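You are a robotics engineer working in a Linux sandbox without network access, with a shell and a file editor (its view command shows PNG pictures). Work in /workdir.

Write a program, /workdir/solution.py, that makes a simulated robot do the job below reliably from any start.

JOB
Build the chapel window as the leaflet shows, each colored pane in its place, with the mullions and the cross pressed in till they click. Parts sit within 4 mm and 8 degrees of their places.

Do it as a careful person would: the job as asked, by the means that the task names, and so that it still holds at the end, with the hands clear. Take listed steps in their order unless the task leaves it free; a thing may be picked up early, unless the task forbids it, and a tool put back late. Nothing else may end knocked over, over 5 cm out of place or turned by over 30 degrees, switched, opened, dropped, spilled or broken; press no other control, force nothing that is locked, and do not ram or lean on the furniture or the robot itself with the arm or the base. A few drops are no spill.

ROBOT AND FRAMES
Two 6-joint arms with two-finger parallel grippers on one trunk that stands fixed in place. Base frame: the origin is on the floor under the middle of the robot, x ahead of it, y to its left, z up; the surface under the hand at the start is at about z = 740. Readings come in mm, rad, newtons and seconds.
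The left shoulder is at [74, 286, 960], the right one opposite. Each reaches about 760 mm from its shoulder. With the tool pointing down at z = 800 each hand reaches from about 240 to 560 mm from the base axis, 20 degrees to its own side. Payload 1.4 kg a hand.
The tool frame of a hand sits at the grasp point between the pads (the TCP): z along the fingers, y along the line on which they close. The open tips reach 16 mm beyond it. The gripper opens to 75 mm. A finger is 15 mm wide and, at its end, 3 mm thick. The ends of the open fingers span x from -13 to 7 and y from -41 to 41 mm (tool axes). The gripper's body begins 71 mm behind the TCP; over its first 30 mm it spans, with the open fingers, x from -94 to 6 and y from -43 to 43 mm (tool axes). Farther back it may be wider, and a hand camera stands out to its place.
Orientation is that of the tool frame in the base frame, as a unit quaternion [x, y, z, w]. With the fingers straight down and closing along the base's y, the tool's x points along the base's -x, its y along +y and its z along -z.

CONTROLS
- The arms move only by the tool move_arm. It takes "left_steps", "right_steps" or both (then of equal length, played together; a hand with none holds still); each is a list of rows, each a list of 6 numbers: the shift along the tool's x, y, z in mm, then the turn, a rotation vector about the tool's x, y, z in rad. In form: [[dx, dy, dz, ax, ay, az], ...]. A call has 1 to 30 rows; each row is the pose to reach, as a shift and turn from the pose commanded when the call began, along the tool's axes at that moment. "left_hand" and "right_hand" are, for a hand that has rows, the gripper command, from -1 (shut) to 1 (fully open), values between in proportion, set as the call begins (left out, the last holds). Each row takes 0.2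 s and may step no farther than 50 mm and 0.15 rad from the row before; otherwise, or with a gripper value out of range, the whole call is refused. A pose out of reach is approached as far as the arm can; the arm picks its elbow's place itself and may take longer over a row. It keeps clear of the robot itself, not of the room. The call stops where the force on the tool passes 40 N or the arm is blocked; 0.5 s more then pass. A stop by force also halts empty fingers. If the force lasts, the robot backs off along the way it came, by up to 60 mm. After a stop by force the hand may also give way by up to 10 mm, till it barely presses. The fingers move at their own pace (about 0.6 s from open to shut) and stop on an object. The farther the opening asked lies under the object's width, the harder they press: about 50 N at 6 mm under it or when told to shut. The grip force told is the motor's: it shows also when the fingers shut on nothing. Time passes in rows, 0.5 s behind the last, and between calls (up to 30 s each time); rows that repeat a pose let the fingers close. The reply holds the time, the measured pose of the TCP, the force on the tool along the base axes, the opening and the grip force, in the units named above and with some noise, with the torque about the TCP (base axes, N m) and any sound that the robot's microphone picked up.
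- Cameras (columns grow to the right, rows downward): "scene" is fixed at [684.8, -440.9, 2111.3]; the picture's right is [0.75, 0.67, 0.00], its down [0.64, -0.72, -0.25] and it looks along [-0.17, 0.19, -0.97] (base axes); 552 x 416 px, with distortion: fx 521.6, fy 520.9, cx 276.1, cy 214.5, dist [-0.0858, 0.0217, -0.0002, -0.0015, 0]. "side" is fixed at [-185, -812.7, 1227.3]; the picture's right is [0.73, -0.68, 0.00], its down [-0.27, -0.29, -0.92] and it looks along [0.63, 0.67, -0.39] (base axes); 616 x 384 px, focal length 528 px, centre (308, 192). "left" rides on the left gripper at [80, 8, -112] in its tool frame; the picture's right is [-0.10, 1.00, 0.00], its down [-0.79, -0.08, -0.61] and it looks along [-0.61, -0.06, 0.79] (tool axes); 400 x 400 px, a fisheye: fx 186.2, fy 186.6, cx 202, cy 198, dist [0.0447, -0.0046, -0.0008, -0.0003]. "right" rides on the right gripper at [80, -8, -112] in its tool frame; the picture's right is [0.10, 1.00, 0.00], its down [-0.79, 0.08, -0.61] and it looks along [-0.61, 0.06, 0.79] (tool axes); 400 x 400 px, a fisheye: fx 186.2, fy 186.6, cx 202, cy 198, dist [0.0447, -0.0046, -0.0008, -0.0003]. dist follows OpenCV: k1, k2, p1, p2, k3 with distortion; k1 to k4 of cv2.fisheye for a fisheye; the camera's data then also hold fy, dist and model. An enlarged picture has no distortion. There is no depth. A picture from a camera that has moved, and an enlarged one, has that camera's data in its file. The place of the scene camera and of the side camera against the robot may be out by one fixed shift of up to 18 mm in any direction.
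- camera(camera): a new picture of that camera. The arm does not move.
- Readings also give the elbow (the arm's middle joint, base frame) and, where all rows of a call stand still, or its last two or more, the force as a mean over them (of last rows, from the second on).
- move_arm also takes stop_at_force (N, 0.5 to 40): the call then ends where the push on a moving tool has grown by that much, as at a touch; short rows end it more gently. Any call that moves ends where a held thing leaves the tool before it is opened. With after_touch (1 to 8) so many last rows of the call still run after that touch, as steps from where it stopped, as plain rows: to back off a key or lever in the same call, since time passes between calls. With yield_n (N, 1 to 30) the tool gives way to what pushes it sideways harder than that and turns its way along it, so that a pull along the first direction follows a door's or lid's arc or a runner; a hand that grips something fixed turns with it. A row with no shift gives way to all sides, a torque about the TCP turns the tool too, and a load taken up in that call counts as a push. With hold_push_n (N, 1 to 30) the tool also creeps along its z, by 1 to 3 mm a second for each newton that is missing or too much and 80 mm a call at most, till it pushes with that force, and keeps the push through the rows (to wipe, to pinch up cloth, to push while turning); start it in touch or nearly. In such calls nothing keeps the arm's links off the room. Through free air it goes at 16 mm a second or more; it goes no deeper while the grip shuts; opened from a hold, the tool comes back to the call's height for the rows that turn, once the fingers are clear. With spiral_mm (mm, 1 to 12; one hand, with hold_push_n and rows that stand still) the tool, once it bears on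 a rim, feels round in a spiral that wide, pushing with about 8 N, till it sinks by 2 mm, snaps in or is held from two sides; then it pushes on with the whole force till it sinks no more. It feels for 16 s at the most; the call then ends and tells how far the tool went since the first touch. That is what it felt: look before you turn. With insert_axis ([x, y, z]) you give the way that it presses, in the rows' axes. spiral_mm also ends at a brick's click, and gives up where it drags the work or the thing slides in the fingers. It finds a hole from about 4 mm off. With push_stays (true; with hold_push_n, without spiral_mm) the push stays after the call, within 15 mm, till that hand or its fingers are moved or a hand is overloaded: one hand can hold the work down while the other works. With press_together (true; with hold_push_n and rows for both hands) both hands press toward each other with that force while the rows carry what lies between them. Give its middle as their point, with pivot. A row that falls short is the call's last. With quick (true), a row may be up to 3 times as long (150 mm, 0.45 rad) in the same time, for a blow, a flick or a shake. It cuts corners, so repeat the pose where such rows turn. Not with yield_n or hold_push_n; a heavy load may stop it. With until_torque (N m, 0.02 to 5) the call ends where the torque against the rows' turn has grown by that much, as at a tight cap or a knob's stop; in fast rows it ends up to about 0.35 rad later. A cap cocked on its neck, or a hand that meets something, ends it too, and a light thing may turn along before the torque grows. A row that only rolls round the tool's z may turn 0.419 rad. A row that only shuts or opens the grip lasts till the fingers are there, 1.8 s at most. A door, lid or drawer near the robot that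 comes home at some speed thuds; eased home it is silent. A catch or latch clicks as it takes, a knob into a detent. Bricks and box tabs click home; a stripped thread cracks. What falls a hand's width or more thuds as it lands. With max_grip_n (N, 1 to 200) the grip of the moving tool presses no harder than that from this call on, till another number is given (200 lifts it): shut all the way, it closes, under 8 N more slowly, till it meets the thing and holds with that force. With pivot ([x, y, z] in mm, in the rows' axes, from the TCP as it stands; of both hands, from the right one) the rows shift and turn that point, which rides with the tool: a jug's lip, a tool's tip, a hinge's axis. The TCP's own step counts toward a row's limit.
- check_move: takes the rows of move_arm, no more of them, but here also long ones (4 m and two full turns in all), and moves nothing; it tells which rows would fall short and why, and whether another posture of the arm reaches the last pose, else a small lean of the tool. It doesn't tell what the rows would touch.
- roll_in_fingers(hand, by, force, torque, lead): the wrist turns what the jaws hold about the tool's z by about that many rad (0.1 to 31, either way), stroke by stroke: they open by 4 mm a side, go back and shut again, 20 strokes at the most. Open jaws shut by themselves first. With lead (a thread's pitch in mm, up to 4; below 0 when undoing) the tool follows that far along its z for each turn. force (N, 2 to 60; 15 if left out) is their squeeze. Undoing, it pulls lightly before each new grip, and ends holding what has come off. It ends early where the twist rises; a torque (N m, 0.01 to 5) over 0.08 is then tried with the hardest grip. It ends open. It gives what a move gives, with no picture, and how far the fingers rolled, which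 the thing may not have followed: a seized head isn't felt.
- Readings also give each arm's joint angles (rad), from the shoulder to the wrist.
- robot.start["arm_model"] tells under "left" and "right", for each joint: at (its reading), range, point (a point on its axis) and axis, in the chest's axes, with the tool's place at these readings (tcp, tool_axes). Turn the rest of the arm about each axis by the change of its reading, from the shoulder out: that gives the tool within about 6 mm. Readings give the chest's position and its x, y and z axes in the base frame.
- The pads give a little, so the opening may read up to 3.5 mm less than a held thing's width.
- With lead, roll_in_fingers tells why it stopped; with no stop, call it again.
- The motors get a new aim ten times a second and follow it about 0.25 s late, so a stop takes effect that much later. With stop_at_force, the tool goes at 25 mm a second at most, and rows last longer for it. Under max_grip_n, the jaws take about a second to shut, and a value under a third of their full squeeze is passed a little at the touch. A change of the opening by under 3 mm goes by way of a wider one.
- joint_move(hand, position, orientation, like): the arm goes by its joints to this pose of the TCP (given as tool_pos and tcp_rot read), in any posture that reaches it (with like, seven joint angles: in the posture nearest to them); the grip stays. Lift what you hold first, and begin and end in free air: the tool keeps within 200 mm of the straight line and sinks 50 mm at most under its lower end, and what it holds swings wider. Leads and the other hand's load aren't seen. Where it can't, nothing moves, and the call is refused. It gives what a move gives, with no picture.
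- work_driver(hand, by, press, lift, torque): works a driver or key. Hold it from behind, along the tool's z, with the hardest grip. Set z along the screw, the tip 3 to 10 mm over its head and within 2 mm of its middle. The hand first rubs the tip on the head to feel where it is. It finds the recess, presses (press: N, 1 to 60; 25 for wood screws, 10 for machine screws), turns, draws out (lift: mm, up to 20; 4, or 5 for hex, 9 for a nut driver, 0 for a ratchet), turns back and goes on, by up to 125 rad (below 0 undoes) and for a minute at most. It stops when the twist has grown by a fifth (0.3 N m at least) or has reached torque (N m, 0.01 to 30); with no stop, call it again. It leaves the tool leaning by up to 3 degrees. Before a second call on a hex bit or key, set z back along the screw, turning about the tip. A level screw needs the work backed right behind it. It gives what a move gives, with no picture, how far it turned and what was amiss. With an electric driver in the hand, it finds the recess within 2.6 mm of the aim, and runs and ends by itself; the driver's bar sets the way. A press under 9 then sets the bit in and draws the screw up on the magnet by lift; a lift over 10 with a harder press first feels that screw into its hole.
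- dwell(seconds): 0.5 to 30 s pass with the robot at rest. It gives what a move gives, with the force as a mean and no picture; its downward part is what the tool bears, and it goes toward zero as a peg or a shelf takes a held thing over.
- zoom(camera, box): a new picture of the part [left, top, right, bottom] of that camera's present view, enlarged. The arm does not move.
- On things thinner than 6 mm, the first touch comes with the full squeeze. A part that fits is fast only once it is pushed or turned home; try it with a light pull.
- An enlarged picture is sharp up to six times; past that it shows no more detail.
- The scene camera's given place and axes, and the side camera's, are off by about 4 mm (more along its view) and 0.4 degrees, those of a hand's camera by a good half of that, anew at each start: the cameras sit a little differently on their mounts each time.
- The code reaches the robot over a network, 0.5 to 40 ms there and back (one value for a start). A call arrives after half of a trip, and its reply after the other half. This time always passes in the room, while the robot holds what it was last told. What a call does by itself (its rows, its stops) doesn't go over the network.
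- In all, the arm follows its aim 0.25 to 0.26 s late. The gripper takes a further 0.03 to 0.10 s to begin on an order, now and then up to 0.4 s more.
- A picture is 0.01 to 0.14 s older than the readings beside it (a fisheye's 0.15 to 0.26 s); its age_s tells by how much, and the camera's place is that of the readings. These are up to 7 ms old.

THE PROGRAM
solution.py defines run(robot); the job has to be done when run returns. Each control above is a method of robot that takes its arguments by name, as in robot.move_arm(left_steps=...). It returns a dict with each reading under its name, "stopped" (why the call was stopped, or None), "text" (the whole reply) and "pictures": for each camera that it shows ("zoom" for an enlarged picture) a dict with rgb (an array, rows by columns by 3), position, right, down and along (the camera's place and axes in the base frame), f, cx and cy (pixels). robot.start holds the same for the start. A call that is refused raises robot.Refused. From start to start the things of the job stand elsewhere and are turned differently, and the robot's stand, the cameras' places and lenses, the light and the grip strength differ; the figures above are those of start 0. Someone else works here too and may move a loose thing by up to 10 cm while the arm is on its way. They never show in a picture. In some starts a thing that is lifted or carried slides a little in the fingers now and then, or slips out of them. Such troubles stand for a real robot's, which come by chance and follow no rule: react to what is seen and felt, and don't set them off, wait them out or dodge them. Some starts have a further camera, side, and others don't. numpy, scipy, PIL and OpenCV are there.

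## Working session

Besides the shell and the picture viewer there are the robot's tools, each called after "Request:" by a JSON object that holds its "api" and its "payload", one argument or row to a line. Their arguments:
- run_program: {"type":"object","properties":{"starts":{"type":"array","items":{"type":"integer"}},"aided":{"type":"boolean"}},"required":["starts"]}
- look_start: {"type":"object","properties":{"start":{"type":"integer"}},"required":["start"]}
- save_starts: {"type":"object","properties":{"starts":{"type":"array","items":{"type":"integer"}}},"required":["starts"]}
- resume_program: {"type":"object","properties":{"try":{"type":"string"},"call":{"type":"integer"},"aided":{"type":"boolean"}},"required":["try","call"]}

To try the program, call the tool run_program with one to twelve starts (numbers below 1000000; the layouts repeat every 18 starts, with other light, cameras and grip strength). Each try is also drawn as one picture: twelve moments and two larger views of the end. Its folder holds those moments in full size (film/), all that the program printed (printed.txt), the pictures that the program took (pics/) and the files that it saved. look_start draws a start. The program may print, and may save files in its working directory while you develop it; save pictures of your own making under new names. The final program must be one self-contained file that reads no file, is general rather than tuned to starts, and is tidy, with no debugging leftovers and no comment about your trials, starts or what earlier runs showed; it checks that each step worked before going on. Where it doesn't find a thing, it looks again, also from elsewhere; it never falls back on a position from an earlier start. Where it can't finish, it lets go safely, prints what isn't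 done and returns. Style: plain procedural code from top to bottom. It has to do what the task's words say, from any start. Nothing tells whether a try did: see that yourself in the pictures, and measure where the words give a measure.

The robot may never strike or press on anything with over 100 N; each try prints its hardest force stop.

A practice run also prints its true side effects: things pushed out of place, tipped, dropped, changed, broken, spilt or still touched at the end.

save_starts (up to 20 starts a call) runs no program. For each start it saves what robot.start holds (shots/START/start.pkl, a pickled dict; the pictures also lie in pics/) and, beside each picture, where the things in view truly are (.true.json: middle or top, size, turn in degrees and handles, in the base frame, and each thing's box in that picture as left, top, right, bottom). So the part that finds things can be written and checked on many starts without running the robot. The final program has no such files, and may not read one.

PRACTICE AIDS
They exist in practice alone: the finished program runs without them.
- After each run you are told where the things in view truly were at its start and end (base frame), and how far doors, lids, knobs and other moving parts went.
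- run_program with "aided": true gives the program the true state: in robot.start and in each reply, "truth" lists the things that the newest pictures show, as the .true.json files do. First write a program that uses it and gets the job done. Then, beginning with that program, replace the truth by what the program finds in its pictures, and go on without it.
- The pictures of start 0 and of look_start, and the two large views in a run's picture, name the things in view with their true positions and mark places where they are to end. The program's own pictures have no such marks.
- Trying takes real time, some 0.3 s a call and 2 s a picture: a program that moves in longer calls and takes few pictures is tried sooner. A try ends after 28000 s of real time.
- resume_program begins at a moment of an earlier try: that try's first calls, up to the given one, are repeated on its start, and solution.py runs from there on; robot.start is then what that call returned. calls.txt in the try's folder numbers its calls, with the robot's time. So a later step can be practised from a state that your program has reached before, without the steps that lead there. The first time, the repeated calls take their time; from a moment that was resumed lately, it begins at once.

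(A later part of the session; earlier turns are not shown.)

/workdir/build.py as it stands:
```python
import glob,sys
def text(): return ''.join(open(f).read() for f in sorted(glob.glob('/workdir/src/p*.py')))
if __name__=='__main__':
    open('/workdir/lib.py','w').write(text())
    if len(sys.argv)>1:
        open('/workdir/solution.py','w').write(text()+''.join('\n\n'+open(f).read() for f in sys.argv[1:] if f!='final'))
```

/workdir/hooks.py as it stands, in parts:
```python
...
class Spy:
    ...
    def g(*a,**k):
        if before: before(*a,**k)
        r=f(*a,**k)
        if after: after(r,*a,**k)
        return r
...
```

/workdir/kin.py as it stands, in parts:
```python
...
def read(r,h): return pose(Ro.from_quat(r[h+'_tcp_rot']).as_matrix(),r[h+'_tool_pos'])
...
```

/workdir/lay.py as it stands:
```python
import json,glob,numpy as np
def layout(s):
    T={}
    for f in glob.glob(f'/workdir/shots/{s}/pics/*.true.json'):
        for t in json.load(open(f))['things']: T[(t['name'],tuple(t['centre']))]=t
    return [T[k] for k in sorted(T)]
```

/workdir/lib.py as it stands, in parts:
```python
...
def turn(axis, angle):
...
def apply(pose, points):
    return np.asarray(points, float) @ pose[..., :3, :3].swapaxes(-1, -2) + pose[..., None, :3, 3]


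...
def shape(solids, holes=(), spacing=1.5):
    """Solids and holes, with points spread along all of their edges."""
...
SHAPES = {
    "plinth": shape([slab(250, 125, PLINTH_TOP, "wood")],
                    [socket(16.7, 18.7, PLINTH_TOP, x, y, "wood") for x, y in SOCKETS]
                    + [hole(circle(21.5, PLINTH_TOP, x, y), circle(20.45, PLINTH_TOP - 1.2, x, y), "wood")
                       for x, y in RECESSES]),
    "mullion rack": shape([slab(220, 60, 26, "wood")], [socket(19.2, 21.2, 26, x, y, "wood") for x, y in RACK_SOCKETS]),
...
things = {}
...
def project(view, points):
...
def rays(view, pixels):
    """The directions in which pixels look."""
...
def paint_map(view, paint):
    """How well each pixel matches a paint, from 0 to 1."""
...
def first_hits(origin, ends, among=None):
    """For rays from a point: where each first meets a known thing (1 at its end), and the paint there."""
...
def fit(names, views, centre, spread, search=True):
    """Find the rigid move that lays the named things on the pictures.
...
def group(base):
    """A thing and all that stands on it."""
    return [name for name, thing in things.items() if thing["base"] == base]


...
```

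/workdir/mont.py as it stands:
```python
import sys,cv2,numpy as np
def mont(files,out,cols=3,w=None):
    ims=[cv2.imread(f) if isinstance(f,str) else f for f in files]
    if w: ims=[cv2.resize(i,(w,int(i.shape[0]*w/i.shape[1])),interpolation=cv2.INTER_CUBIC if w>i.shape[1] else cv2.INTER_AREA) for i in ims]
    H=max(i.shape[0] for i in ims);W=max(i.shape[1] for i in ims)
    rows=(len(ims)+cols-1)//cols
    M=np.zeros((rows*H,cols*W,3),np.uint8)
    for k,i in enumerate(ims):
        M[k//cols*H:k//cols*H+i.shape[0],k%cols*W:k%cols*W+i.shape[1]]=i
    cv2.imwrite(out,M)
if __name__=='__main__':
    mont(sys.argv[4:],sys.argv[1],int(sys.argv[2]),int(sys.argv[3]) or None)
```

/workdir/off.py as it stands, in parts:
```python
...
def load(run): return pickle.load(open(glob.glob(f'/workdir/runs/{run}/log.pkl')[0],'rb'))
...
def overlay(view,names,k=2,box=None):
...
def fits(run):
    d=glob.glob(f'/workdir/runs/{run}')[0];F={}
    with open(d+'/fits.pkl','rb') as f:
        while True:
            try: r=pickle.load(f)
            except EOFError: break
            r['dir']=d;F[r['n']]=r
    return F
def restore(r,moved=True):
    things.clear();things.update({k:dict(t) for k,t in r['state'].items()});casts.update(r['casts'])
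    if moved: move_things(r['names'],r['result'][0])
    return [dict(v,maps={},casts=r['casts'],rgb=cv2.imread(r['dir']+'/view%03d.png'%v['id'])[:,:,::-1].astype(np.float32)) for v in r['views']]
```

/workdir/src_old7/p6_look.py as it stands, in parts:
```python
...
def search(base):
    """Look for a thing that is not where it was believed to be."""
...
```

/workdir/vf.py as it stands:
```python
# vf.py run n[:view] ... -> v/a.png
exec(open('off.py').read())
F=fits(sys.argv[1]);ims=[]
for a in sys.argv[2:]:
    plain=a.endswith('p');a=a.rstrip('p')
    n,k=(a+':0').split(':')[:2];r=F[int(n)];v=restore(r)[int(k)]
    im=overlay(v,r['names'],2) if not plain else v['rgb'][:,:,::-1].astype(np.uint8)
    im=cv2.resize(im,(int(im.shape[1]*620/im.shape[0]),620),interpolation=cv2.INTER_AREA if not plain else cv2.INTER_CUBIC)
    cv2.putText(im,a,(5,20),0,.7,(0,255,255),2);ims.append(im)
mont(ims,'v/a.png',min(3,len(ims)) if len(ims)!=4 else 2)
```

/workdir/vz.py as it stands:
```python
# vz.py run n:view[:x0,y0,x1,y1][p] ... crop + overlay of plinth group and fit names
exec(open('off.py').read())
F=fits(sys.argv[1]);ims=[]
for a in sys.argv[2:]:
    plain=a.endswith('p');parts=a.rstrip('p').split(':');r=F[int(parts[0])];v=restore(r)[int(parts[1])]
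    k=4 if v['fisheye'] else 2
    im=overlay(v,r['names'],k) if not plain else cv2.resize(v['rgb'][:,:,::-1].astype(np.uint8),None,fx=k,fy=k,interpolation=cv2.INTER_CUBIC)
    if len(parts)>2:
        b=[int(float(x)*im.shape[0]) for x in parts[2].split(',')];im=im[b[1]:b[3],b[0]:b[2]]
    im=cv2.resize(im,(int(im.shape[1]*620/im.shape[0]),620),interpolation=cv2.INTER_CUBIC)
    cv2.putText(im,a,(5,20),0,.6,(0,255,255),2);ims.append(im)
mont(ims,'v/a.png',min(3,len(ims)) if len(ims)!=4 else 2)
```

View /workdir/v/a.png

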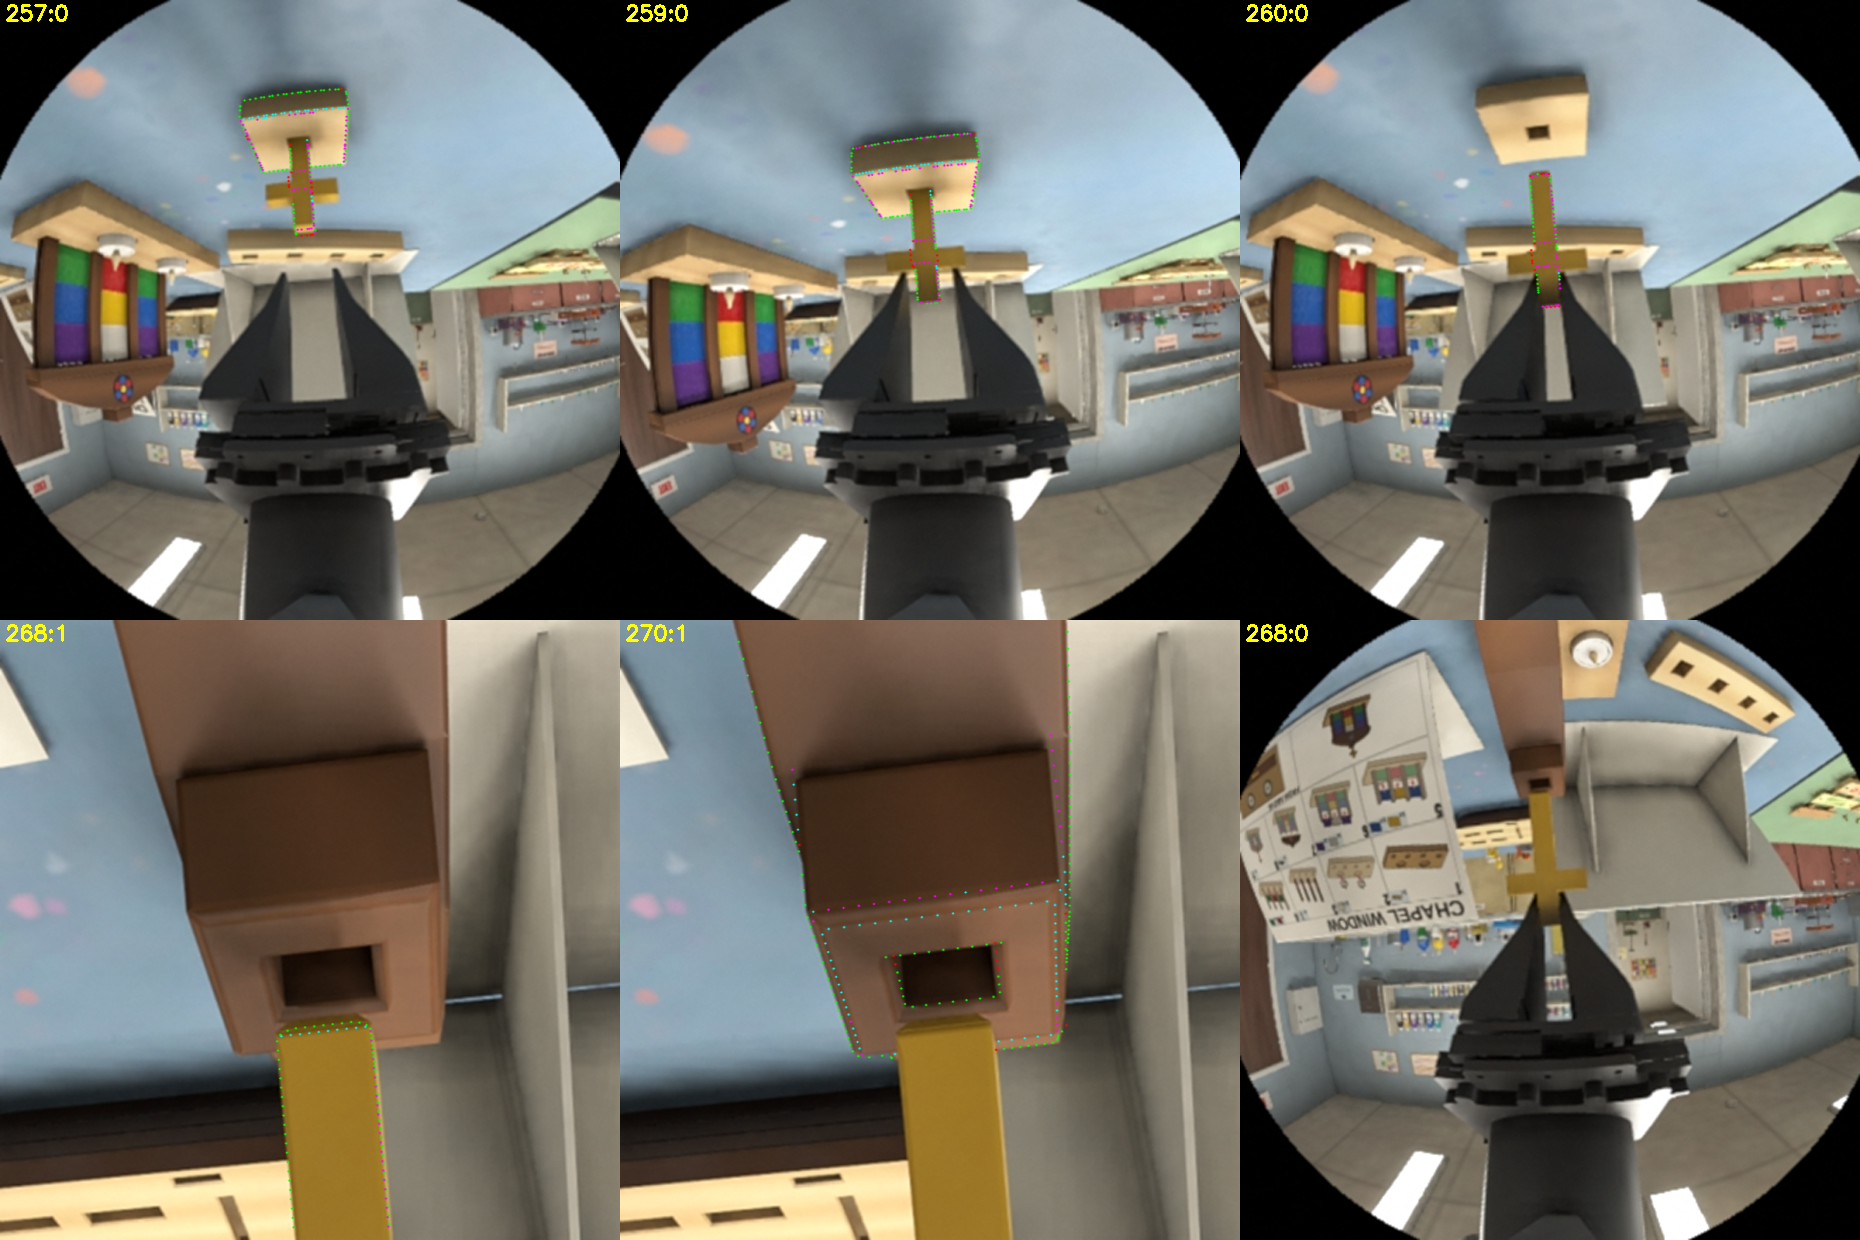

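```bash
cd /workdir && for r in runs/029_* runs/03*; do echo -n "$(basename $r) "; grep -E "fit#.* holder 1" $r/dev.txt | head -4 | sed -E 's/.*fit#([0-9]+) holder 1 found ([0-9.]+).*/#\1 \2/' | tr '\n' ' '; grep -E "fit#.* cross 1" $r/dev.txt | head -1 | sed -E 's/.*fit#([0-9]+) cross 1 found ([0-9.]+).*/ cross #\1 \2/'; echo; done | grep -v '^$'; cat off.py
```

```text
029_start19 #15 0.54 #16 0.61 
029_start21 #14 0.84 #15 0.79 #340 0.73 #468 0.73  cross #469 0.85
029_start26 #14 0.52 #15 0.49 #300 0.77 #302 0.95  cross #301 0.88
029_start28 #14 0.78 #15 0.87 #509 0.96 #511 0.96  cross #510 0.97
030_start20 #14 0.48 #15 0.63 #25 0.71 #29 0.69  cross #1768 0.79
030_start22 #14 0.86 #15 0.54 #26 0.88 #140 0.96  cross #141 0.88
030_start25 #14 0.86 #15 0.60 #23 0.00 #28 0.00  cross #1903 0.92
030_start29 #14 0.85 #15 0.51 #60 0.00 #159 0.92  cross #2336 0.86
031_start37 #14 0.95 #15 0.59 #36 0.77 #41 0.69 
031_start39 #14 0.60 #15 0.60 #249 0.85 #251 0.92  cross #250 0.97
031_start42 #14 0.66 #15 0.73 #315 0.84 #317 0.91  cross #316 0.92
031_start45 #14 0.88 #15 0.63 #320 0.90 #322 0.89  cross #321 0.82
032_start37 #14 0.97 #15 0.57 
032_start40 #14 0.70 #15 0.52 #282 0.91 #284 0.85  cross #283 0.80
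032_start43 #13 0.93 #14 0.71 #42 0.00 #302 0.97  cross #303 0.95
032_start47 #14 0.72 #15 0.46 
032_start48 #14 0.75 #15 0.72 #116 0.68 #167 0.79  cross #277 0.92
032_start49 #14 0.75 #15 0.47 #246 0.82 #248 0.77  cross #247 0.66
032_start50 #15 0.73 #16 0.43 #315 0.74 #317 0.83  cross #316 0.67
032_start51 #15 0.88 #16 0.92 #257 0.83 #259 0.91  cross #258 0.68
import os;os.environ["OPENBLAS_NUM_THREADS"]="1"
# offline helpers: exec after lib
import pickle,glob,time,sys
import build
exec(build.text())
import kin
from mont import mont
from lay import layout
np.set_printoptions(precision=3,suppress=True,linewidth=200)
def load(run): return pickle.load(open(glob.glob(f'/workdir/runs/{run}/log.pkl')[0],'rb'))
def startof(s): return pickle.load(open(f'/workdir/shots/{s}/start.pkl','rb'))
def tp(t): return shift(*t['centre'][:2],t['foot_top_z'][0])@turn(Z,t['yaw']*DEG)
def world(s):
    things.clear();L=layout(s);g=lambda n:[t for t in L if n in t['name']]
    things['plinth']={'shape':'plinth','pose':tp(g('plinth')[0])}
    things['gable']={'shape':'gable','pose':tp(g('gable')[0])}
    for i,t in enumerate(g('light')): things[f'light{i}']={'shape':'light','pose':tp(t)}
    for i,t in enumerate(g('pane')): things[f'pane{i}']={'shape':t['name'],'pose':tp(t)}
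    things['pane rack']={'shape':'pane rack','pose':tp(g('white')[0])@shift(z=-6)}
    m=sorted(g('mull'),key=lambda t:-t['centre'][1]);a,b=np.array(m[0]['centre']),np.array(m[2]['centre'])
    R=on_table(*(a+(b-a)*.75)[:2],np.arctan2(*(b-a)[1::-1]))
    things['mullion rack']={'shape':'mullion rack','pose':R}
    for i,(x,y) in enumerate(RACK_SOCKETS): things[f'mullion{i}']={'shape':'mullion','pose':R@shift(x,y,6)}
    for c,p in startof(s)['pictures'].items(): learn_cast(make_view(c,p))
def hand(p):
    for k in [k for k in things if k.startswith(('finger','palm'))]: del things[k]
    if p['cam'] in SIDE:
        T=kin.read(p['r'],p['cam']);o=p['r'][p['cam']+'_opening']/2
        things['finger+']={'shape':'finger+','pose':T@shift(y=o)};things['finger-']={'shape':'finger-','pose':T@shift(y=-o)};things['palm']={'shape':'palm','pose':T}
def overlay(view,names,k=2,box=None):
    im=cv2.resize(view['rgb'].astype(np.uint8)[:,:,::-1],None,fx=k,fy=k,interpolation=cv2.INTER_CUBIC)
    e=visible_edges(view,names,900)
    if len(e['at']):
        u=project(view,e['at']);o,c=edge_offsets(view,e,u,2)
        for p,oo,cc,cr,sc in zip(u,o,c,e['crease'],e['scale']):
            good=cc>.3 and abs(oo)<.4+2*np.hypot(.3,.15*sc)
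            cv2.circle(im,tuple(int(round(((x+.5)*k-.5)*8)) for x in p),7,((255,255,0) if good else (255,0,255)) if cr else ((0,255,0) if good else (0,0,255)),-1,cv2.LINE_AA,3)
    if box is not None: im=im[int(max(0,box[1])*k):int(box[3]*k),int(max(0,box[0])*k):int(box[2]*k)]
    return im
def dims(kind,make,par,groups,iters=4,free=None,verbose=True,extra=True):
    """groups: list of (state dict of things, names, views, spread). refines par (dict) and the poses."""
    keys=[k for k in par if free is None or k in free];bias=np.zeros(3)
    for it in range(iters):
        SHAPES[kind]=make(**par);base=SHAPES[kind]['edges']['at'];SHAPES[kind]['edges']['index']=np.arange(len(base))
        for s in SHAPES.values():
            if s is not SHAPES[kind]: s['edges']['index']=-np.ones(len(s['edges']['at']),int)
        dP=[]
        for k in keys:
            E0=SHAPES[kind]['edges'];E1=make(**{**par,k:par[k]+2e-3})['edges']
            key=lambda E:np.c_[E['at'],(E['first']+E['second'])*.3]
            from scipy.spatial import cKDTree
            dd,ii=cKDTree(key(E1)).query(key(E0));dP.append((E1['at'][ii]-base)/2e-3*(dd<.02)[:,None])
        dP=np.stack(dP,-1);n=len(keys)+3;H=np.eye(n)*0.3;g=np.zeros(n);F=[];R=[]
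        if not extra: H[-3:,-3:]+=np.eye(3)*1e9
        for st,names,views,spread in groups:
            things.clear();things.update(st);casts.update(views[0].get('casts',{}))
            c=things[names[0]]['pose'][:3,3]
            D,f,_=fit(names,views,c,spread,False);move_things(names,D);F.append(f)
            A=[];b=[]
            for v in views:
              for nm in names:
                e=visible_edges(v,[nm])
                if len(e['at'])<3: continue
                u,J=pixel_slopes(v,e['at'],c);o,cl=edge_offsets(v,e,u,4 if it<iters-2 else 2)
                Jn=np.einsum('ni,nia->na',e['normal'],J)
                Jp=np.einsum('na,ab,nbk->nk',Jn[:,:3],things[nm]['pose'][:3,:3],dP[e['index']])*(e['index']>=0)[:,None]
                con=(sample(v['rgb'],(u+2*e['normal'])[None])-sample(v['rgb'],(u-2*e['normal'])[None]))[0].mean(-1)
                Jx=np.c_[e['normal'],np.tanh(con/40)]
                noise=np.hypot(.3,.1*e['scale']);r=o-Jx@bias
                w=np.sqrt(cl*np.where(e['crease'],.3,1)*min(1,60/len(u))/noise**2/(1+(r/((4 if it<iters-2 else 2)*noise))**2)**2)
                A.append(np.c_[Jp,Jx,Jn@spread]*w[:,None]);b.append(r*w);R+=list(r[cl>.5])
            if not A: continue
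            A=np.vstack(A);b=np.concatenate(b);M=A.T@A;y=A.T@b
            K=M[:n,n:]@np.linalg.inv(M[n:,n:]+np.eye(spread.shape[1]))
            H+=M[:n,:n]-K@M[n:,:n];g+=y[:n]-K@y[n:]
        d=np.linalg.solve(H,g);sd=np.sqrt(np.diag(np.linalg.inv(H)))
        for k,x in zip(keys,d): par[k]+=x
        bias+=d[-3:]
        if verbose: print('found %.2f mad %.2f'%(np.mean(F),np.median(np.abs(R))),' '.join('%s=%.2f(%.2f)'%(k,par[k],s) for k,s in zip(keys,sd)),'bias',bias)
    SHAPES[kind]=make(**par)
    for s in SHAPES.values(): s['edges'].pop('index',None)
    return par
def state(): return {k:dict(v) for k,v in things.items()}
def cast_from(P):
    for cam in {p['cam'] for p in P}:
        C=[]
        for p in [p for p in P if p['cam']==cam and (p.get('model'))][:5]:
            learn_cast(make_view(cam,p));C.append(casts[cam])
        C=[c for c in C if c.any()]
        if C: casts[cam]=np.median(C,0)
WIDE=np.diag([8,8,8,.05,.05,.05])
def aligned(run,s,names,select=lambda p:True):
    """groups of pictures with the world moved onto them"""
    P=load(run)['pics'];world(s);cast_from(P);W=state();G=[]
    for i,p in enumerate(P):
        if p['cam'] not in SIDE: continue
        v=make_view(p['cam'],p);v['casts']=dict(casts);v['p']=p;v['i']=i
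        if not p.get('model'):
            if G and G[-1][2][0]['i']+len(G[-1][2])==i: G[-1][2].append(v)
            continue
        if not select(p): continue
        things.clear();things.update({k:dict(t) for k,t in W.items()});hand(p);T=kin.read(p['r'],p['cam'])
        D,f,S=fit(names,[v],T[:3,3]-T[:3,2]*100,WIDE);move_things(list(W),D);v['found']=f
        if f>.45: G.append((state(),names,[v],WIDE))
    return G
def fits(run):
    d=glob.glob(f'/workdir/runs/{run}')[0];F={}
    with open(d+'/fits.pkl','rb') as f:
        while True:
            try: r=pickle.load(f)
            except EOFError: break
            r['dir']=d;F[r['n']]=r
    return F
def restore(r,moved=True):
    things.clear();things.update({k:dict(t) for k,t in r['state'].items()});casts.update(r['casts'])
    if moved: move_things(r['names'],r['result'][0])
    return [dict(v,maps={},casts=r['casts'],rgb=cv2.imread(r['dir']+'/view%03d.png'%v['id'])[:,:,::-1].astype(np.float32)) for v in r['views']]
```

```bash
cd /workdir && cat > t52.py <<'E'
exec(open('off.py').read())
import re
def cover(view,name):
    pixels=np.argwhere(np.ones(view['rgb'].shape[:2]))[:,::-1];eye=view['pose'][:3,3]
    hit=np.isfinite(first_hits(eye,eye+rays(view,pixels),[things[name]])[0])
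    return (paint_map(view,SHAPES[things[name]['shape']]['solids'][0]['paint']).ravel()[hit]-.5).sum()
ims=[]
for d in sorted(glob.glob('runs/029_*')+glob.glob('runs/031*')+glob.glob('runs/032*')):
    run=d.split('/')[1];F=fits(run);H=[r for r in F.values() if r['names'][0]=='holder' and len(r['names'])>1]
    first=max(H[:2],key=lambda r:r['result'][1]);C=[r for r in F.values() if r['names']==['cross']][:1]
    out=run
    for r in [first]+C:
        v=restore(r)[0];P=things['cross']['pose'];res=[]
        for a in (0,np.pi/2):
            things['cross']['pose']=P@turn(Z,a);c=cover(v,'cross')
            f=fit(['cross'],[v],P[:3,3],np.diag([.8,.8,.3,.02,.02,.05]))[1];res+=[c,f]
        out+=' | cover %4.0f %4.0f  found %.2f %.2f'%(res[0],res[2],res[1],res[3])
        if r is first:
            things['cross']['pose']=P;u=project(v,apply(P,[(0,0,30)]))[0]
            ims.append(cv2.resize(overlay(v,['cross'],5,(u[0]-30,u[1]-30,u[0]+30,u[1]+30)),(300,300)));cv2.putText(ims[-1],run,(5,20),0,.6,(0,0,255),2)
    print(out)
mont(ims,'v/a.png',6)
E
python3 t52.py; for s in 48 50 40 43 49; do tail -1 runs/032_start$s/dev.txt; done
```

```text
029_start19 | cover    9  -36  found 0.76 0.10
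029_start21 | cover    4    3  found 0.42 0.46 | cover  290  182  found 0.90 0.86
029_start26 | cover  -31  -17  found 0.50 0.24 | cover  409  227  found 0.86 0.89
029_start28 | cover    8    8  found 0.71 0.36 | cover  246   -4  found 0.95 0.37
031_start37 | cover   38  -16  found 1.00 0.27
031_start39 | cover    1    0  found 0.63 0.23 | cover  292  177  found 0.97 0.79
031_start42 | cover  -31  -10  found 0.41 0.29 | cover  461  253  found 0.93 0.89
031_start45 | cover   37   -3  found 0.78 0.26 | cover  129  -91  found 0.85 0.30
032_start37 | cover   44  -10  found 0.97 0.21
032_start40 | cover   56    5  found 0.68 0.23 | cover  164  -84  found 0.84 0.38
032_start43 | cover   61    2  found 0.87 0.23 | cover  281   43  found 0.94 0.44
032_start47 | cover   60    8  found 0.85 0.32
032_start48 | cover  -11    6  found 0.44 0.25 | cover  317  216  found 0.94 0.81
032_start49 | cover   52  -12  found 0.93 0.29 | cover  228  178  found 0.67 0.81
032_start50 | cover   15  -30  found 0.85 0.18 | cover  174  -68  found 0.81 0.43
032_start51 | cover   20   12  found 0.38 0.61 | cover  220  310  found 0.88 0.94
[724 1925s] END latched 5 filled 17 t 1536.5
[864 2321s] END latched 5 filled 17 t 1628.3
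[601 1564s] END latched 5 filled 17 t 1153.3
[668 1747s] END latched 5 filled 17 t 1312.6
[617 1632s] END latched 5 filled 17 t 1219.0
```

View /workdir/v/a.png

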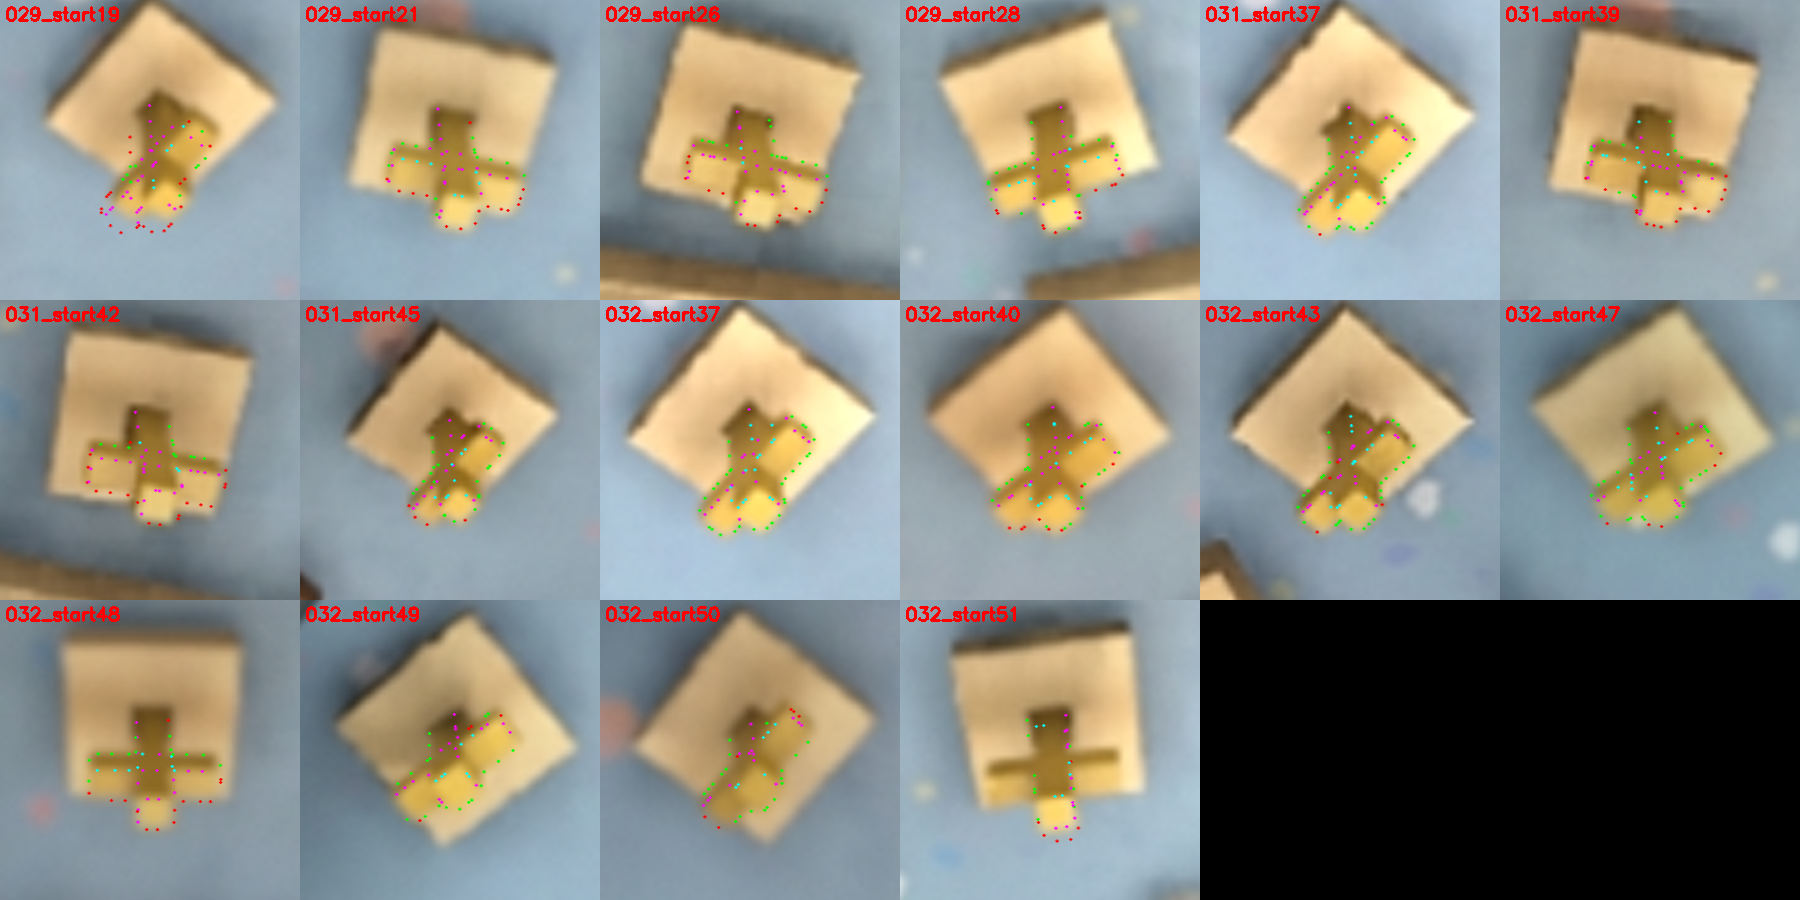

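```bash
cd /workdir && cat > t53.py <<'E'
import re,glob,numpy as np
np.set_printoptions(precision=1,suppress=True,linewidth=200)
miss=[]
for d in sorted(glob.glob('runs/029_*')+glob.glob('runs/031*')+glob.glob('runs/032*')):
    held=None;grp=[];last=None
    def flush():
        global grp
        if grp:
            best=None;most=0
            for (f,m,n),mar in zip(grp,(0,.04,.12)):
                if f>max(.4,most+mar): best=(f,m,n)
                most=max(most,f)
            if best and np.linalg.norm(best[1][:3])>2.6: print(d[5:],best[2],held,grip,best[0],best[1],[g[0] for g in grp])
        grp=[]
    for l in open(d+'/dev.txt'):
        m=re.search(r'===== (\w+(?: \d)?) .* (left|right) (\d+) tilt (\d+)',l)
        if m: name=m.group(1);grip=m.group(3)+'/'+m.group(4)
        m=re.search(r'closed \S+ \[(.*)\]',l)
        if m: held=name;miss.append((np.linalg.norm(np.array(m.group(1).split(),float)),d[5:],name))
        if 'let go' in l or 'PUT' in l: flush();held=None
        m=re.search(r'fit#(\d+) (.*) (\d) found (\S+) move \[(.*)\] \[(.*)\]',l)
        if m and held and m.group(2)==held: grp.append((float(m.group(4)),np.array((m.group(5)+' '+m.group(6)).split(),float),m.group(1)))
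        else: flush()
print(len(miss),sorted(miss)[-8:])
E
python3 t53.py
```

```text
029_start21 107 mullion 4 16/48 0.98 [ 0.5 -0.2 -7.6  0.  -0.2  0. ] [0.89, 0.98, 0.98]
029_start21 425 pane 8 56/56 0.93 [-2.6 -0.5  0.1 -0.2  0.3  0.1] [0.93, 0.93, 0.92, 0.96]
029_start26 23 light 1 38/24 1.0 [ 1.9  1.6  0.8 -0.7  0.7 -0. ] [0.95, 1.0, 0.98]
029_start28 72 light 2 38/40 0.78 [ 2.7  2.9 -1.4  1.9 -1.5 -0. ] [0.69, 0.78, 0.79]
029_start28 185 mullion 3 16/72 0.97 [ 1.1  5.3  2.3  0.9 -0.7 -0.1] [0.9, 0.97, 0.99]
031_start39 23 light 1 38/24 0.83 [ 2.9 -0.1 -2.5 -0.   0.7 -0. ] [0.68, 0.83, 0.79, 0.88, 0.88]
031_start42 75 mullion 1 16/24 1.0 [ 0.4 -0.3 -4.8 -0.1 -0.3  0. ] [0.94, 1.0, 0.9, 0.91]
031_start42 100 mullion 2 18/24 0.91 [ 0.4  0.2 -5.9 -0.1 -0.2 -0. ] [0.85, 0.91, 0.91, 0.9]
031_start42 135 mullion 3 16/24 0.99 [-0.2 -0.2 -5.5 -0.6 -1.2  0. ] [0.93, 0.99, 0.98]
031_start42 165 pane 9 56/48 0.98 [-2.8 -0.2  0.8 -0.2  0.1 -0. ] [0.98, 1.0]
032_start40 226 pane 1 56/40 0.87 [ 3.2 -1.  -1.4 -0.2 -0.5  0.1] [0.87, 0.82, 0.96, 0.93, 0.93]
032_start40 257 pane 8 5/32 0.93 [-0.1 -1.3 -4.7 -0.3  0.2 -0.2] [0.79, 0.93, 0.87, 0.87, 0.88]
032_start47 21 light 1 38/24 0.95 [ 2.  -0.1 -2.   0.1  0.7 -0. ] [0.95, 0.95, 0.93, 0.91]
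032_start47 183 pane 7 56/32 0.98 [-1.6 -1.   1.8 -0.2  0.   0. ] [0.98, 1.0]
032_start48 38 light 2 38/24 0.79 [ 2.6 -0.4 -2.3  0.   0.6 -0. ] [0.72, 0.79, 0.77, 0.89, 0.88]
032_start48 203 pane 7 56/48 0.97 [-4.7 -1.3  1.3  0.3 -0.8  0. ] [0.87, 0.97, 0.94, 0.87]
032_start49 55 mullion 1 16/24 0.97 [-0.4 -0.2 -2.9 -0.2  0.4  0.1] [0.97, 0.94, 0.93]
032_start50 214 pane 7 56/40 0.94 [-4.  -0.4  1.3  0.   0.  -0.1] [0.81, 0.94, 0.88, 0.82, 0.99]
032_start51 2200 gable 26/64 0.82 [-0.3 -2.6 -1.1 -0.1 -0.1  0.1] [0.82, 0.84, 0.86, 0.81, 0.81, 0.82]
319 [(np.float64(1.7362315513778686), '029_start28', 'mullion 4'), (np.float64(1.8681006396872735), '032_start50', 'mullion 2'), (np.float64(1.8804786624686811), '032_start51', 'mullion 4'), (np.float64(2.04), '029_start26', 'mullion 1'), (np.float64(2.4020407989873944), '032_start40', 'light 2'), (np.float64(3.3539379839227794), '031_start42', 'light 2'), (np.float64(11.67603528600355), '032_start51', 'cross'), (np.float64(30.217453565778833), '032_start51', 'gable')]
```

```bash
cd /workdir && python3 - <<'E'
import pickle
e=pickle.load(open('runs/032_start47/end.pkl','rb'))
for k in ('window plinth','purple pane'): print(e['truth'][k][-1])
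E
for a in "032_start48 200 207" "032_start50 211 219" "032_start40 223 232"; do set -- $a; echo $1; awk -v a=$2 -v b=$3 'match($0,/fit#[0-9]+/){n=substr($0,RSTART+4,RLENGTH-4)+0; if(n>=a&&n<=b)print}' runs/$1/dev.txt | cut -c1-100; done
```

```text
{'name': 'window plinth', 'centre': [407.0, -82.0, 752.0], 'size': [250.0, 125.0, 24.0], 'yaw': 94.0, 'tilt': 0, 'foot_top_z': [740.0, 764.0]}
{'name': 'purple pane', 'centre': [438.0, -145.0, 864.0], 'size': [56.0, 5.0, 40.0], 'yaw': -84.0, 'tilt': 0, 'foot_top_z': [844.0, 884.0]}
032_start48
[489 1360s]   fit#200 pane 7 1 found 0.78 move [0.5 0.  0. ] [-0.5  0.8  0.2]
[494 1368s]   fit#201 pane rack 1 found 0.75 move [1.8 0.7 0.3] [ 0.  -0.1  0.1]
[500 1379s]   fit#202 pane 7 1 found 0.87 move [-3.1 -1.3  1. ] [ 0.2  0.1 -0. ]
[500 1379s]   fit#203 pane 7 1 found 0.97 move [-4.7 -1.3  1.3] [ 0.3 -0.8  0. ]
[503 1389s]   fit#204 pane 7 2 found 0.94 move [-1.4  0.1  0.3] [ 0.2 -0.4  0.1]
[503 1389s]   fit#205 pane 7 2 found 0.87 move [-1.5  0.2  0.5] [ 0.1 -0.   0. ]
[503 1390s]   fit#206 plinth 2 found 0.84 move [ 4.3 -7.3  7.9] [ 0.3 -0.  -1. ]
[511 1407s]   fit#207 pane 7 2 found 0.96 move [-0.4  0.1  0.1] [-0.1 -0.  -0.2]
032_start50
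[442 1247s]   fit#211 pane 7 1 found 0.83 move [0.2 0.7 0.1] [-0.1  0.5  0.3]
[449 1258s]   fit#212 pane rack 1 found 0.83 move [0.3 1.1 0.1] [-0.1  0.   0. ]
[454 1268s]   fit#213 pane 7 1 found 0.81 move [ 0.5 -0.3 -1. ] [ 0.1 -0.1 -0. ]
[454 1268s]   fit#214 pane 7 1 found 0.94 move [-4.  -0.4  1.3] [ 0.   0.  -0.1]
[458 1281s]   fit#215 pane 7 2 found 0.88 move [-0.8 -0.1  0.4] [ 0.1 -0.1 -0. ]
[458 1281s]   fit#216 pane 7 2 found 0.82 move [ 3.7 -0.2 -1.9] [ 0.1 -0.3  0.1]
[458 1282s]   fit#217 pane 7 2 found 0.99 move [-3.  -0.4 -0.4] [ 1.1 -7.6 -0.1]
[458 1282s]   fit#218 plinth 2 found 0.89 move [ 1.6  1.8 -0.7] [ 0.4 -0.  -0.1]
[471 1310s]   fit#219 pane 7 2 found 0.87 move [-0.1  0.   0. ] [-0.  -0.1 -0.1]
032_start40
[462 1243s]   fit#223 pane rack 1 found 0.93 move [ 1.6 -4.1 -1.9] [-0.7  0.3 -0.2]
[462 1243s]   fit#224 pane 1 1 found 0.98 move [ 0.  -0.4  0.1] [0.2 0.6 0.4]
[465 1248s]   fit#225 pane rack 1 found 0.92 move [-0.2  0.3 -0.1] [-0.   0.3 -0. ]
[469 1257s]   fit#226 pane 1 1 found 0.87 move [ 3.2 -1.  -1.4] [-0.2 -0.5  0.1]
[469 1257s]   fit#227 pane 1 1 found 0.82 move [ 4.5 -1.4 -1.8] [-0.1  0.   0. ]
[469 1257s]   fit#228 pane 1 1 found 0.96 move [-3.7  0.2 -0.3] [-0.9 -8.3  0.1]
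[472 1268s]   fit#229 pane 1 2 found 0.93 move [-4.7  0.6  2.7] [0.2 0.2 0.3]
[472 1268s]   fit#230 pane 1 2 found 0.93 move [-5.2  0.7  2.8] [ 0.1 -0.2  0.1]
[472 1269s]   fit#231 plinth 2 found 0.90 move [1.5 0.2 2.9] [ 0.3 -0.2 -0.1]
[477 1280s]   fit#232 pane 1 2 found 0.92 move [-0.  -0.1  0. ] [0.2 0.  0.2]
```

```bash
cd /workdir && python3 vf.py 032_start50 215:1 217:1 215:1p 215:0 217:0 219:1 && cp v/a.png v/b.png && python3 vz.py 032_start50 215:0:0.3,0.3,0.7,0.7 217:0:0.3,0.3,0.7,0.7 217:0:0.3,0.3,0.7,0.7p
```

```text
(no output)
```

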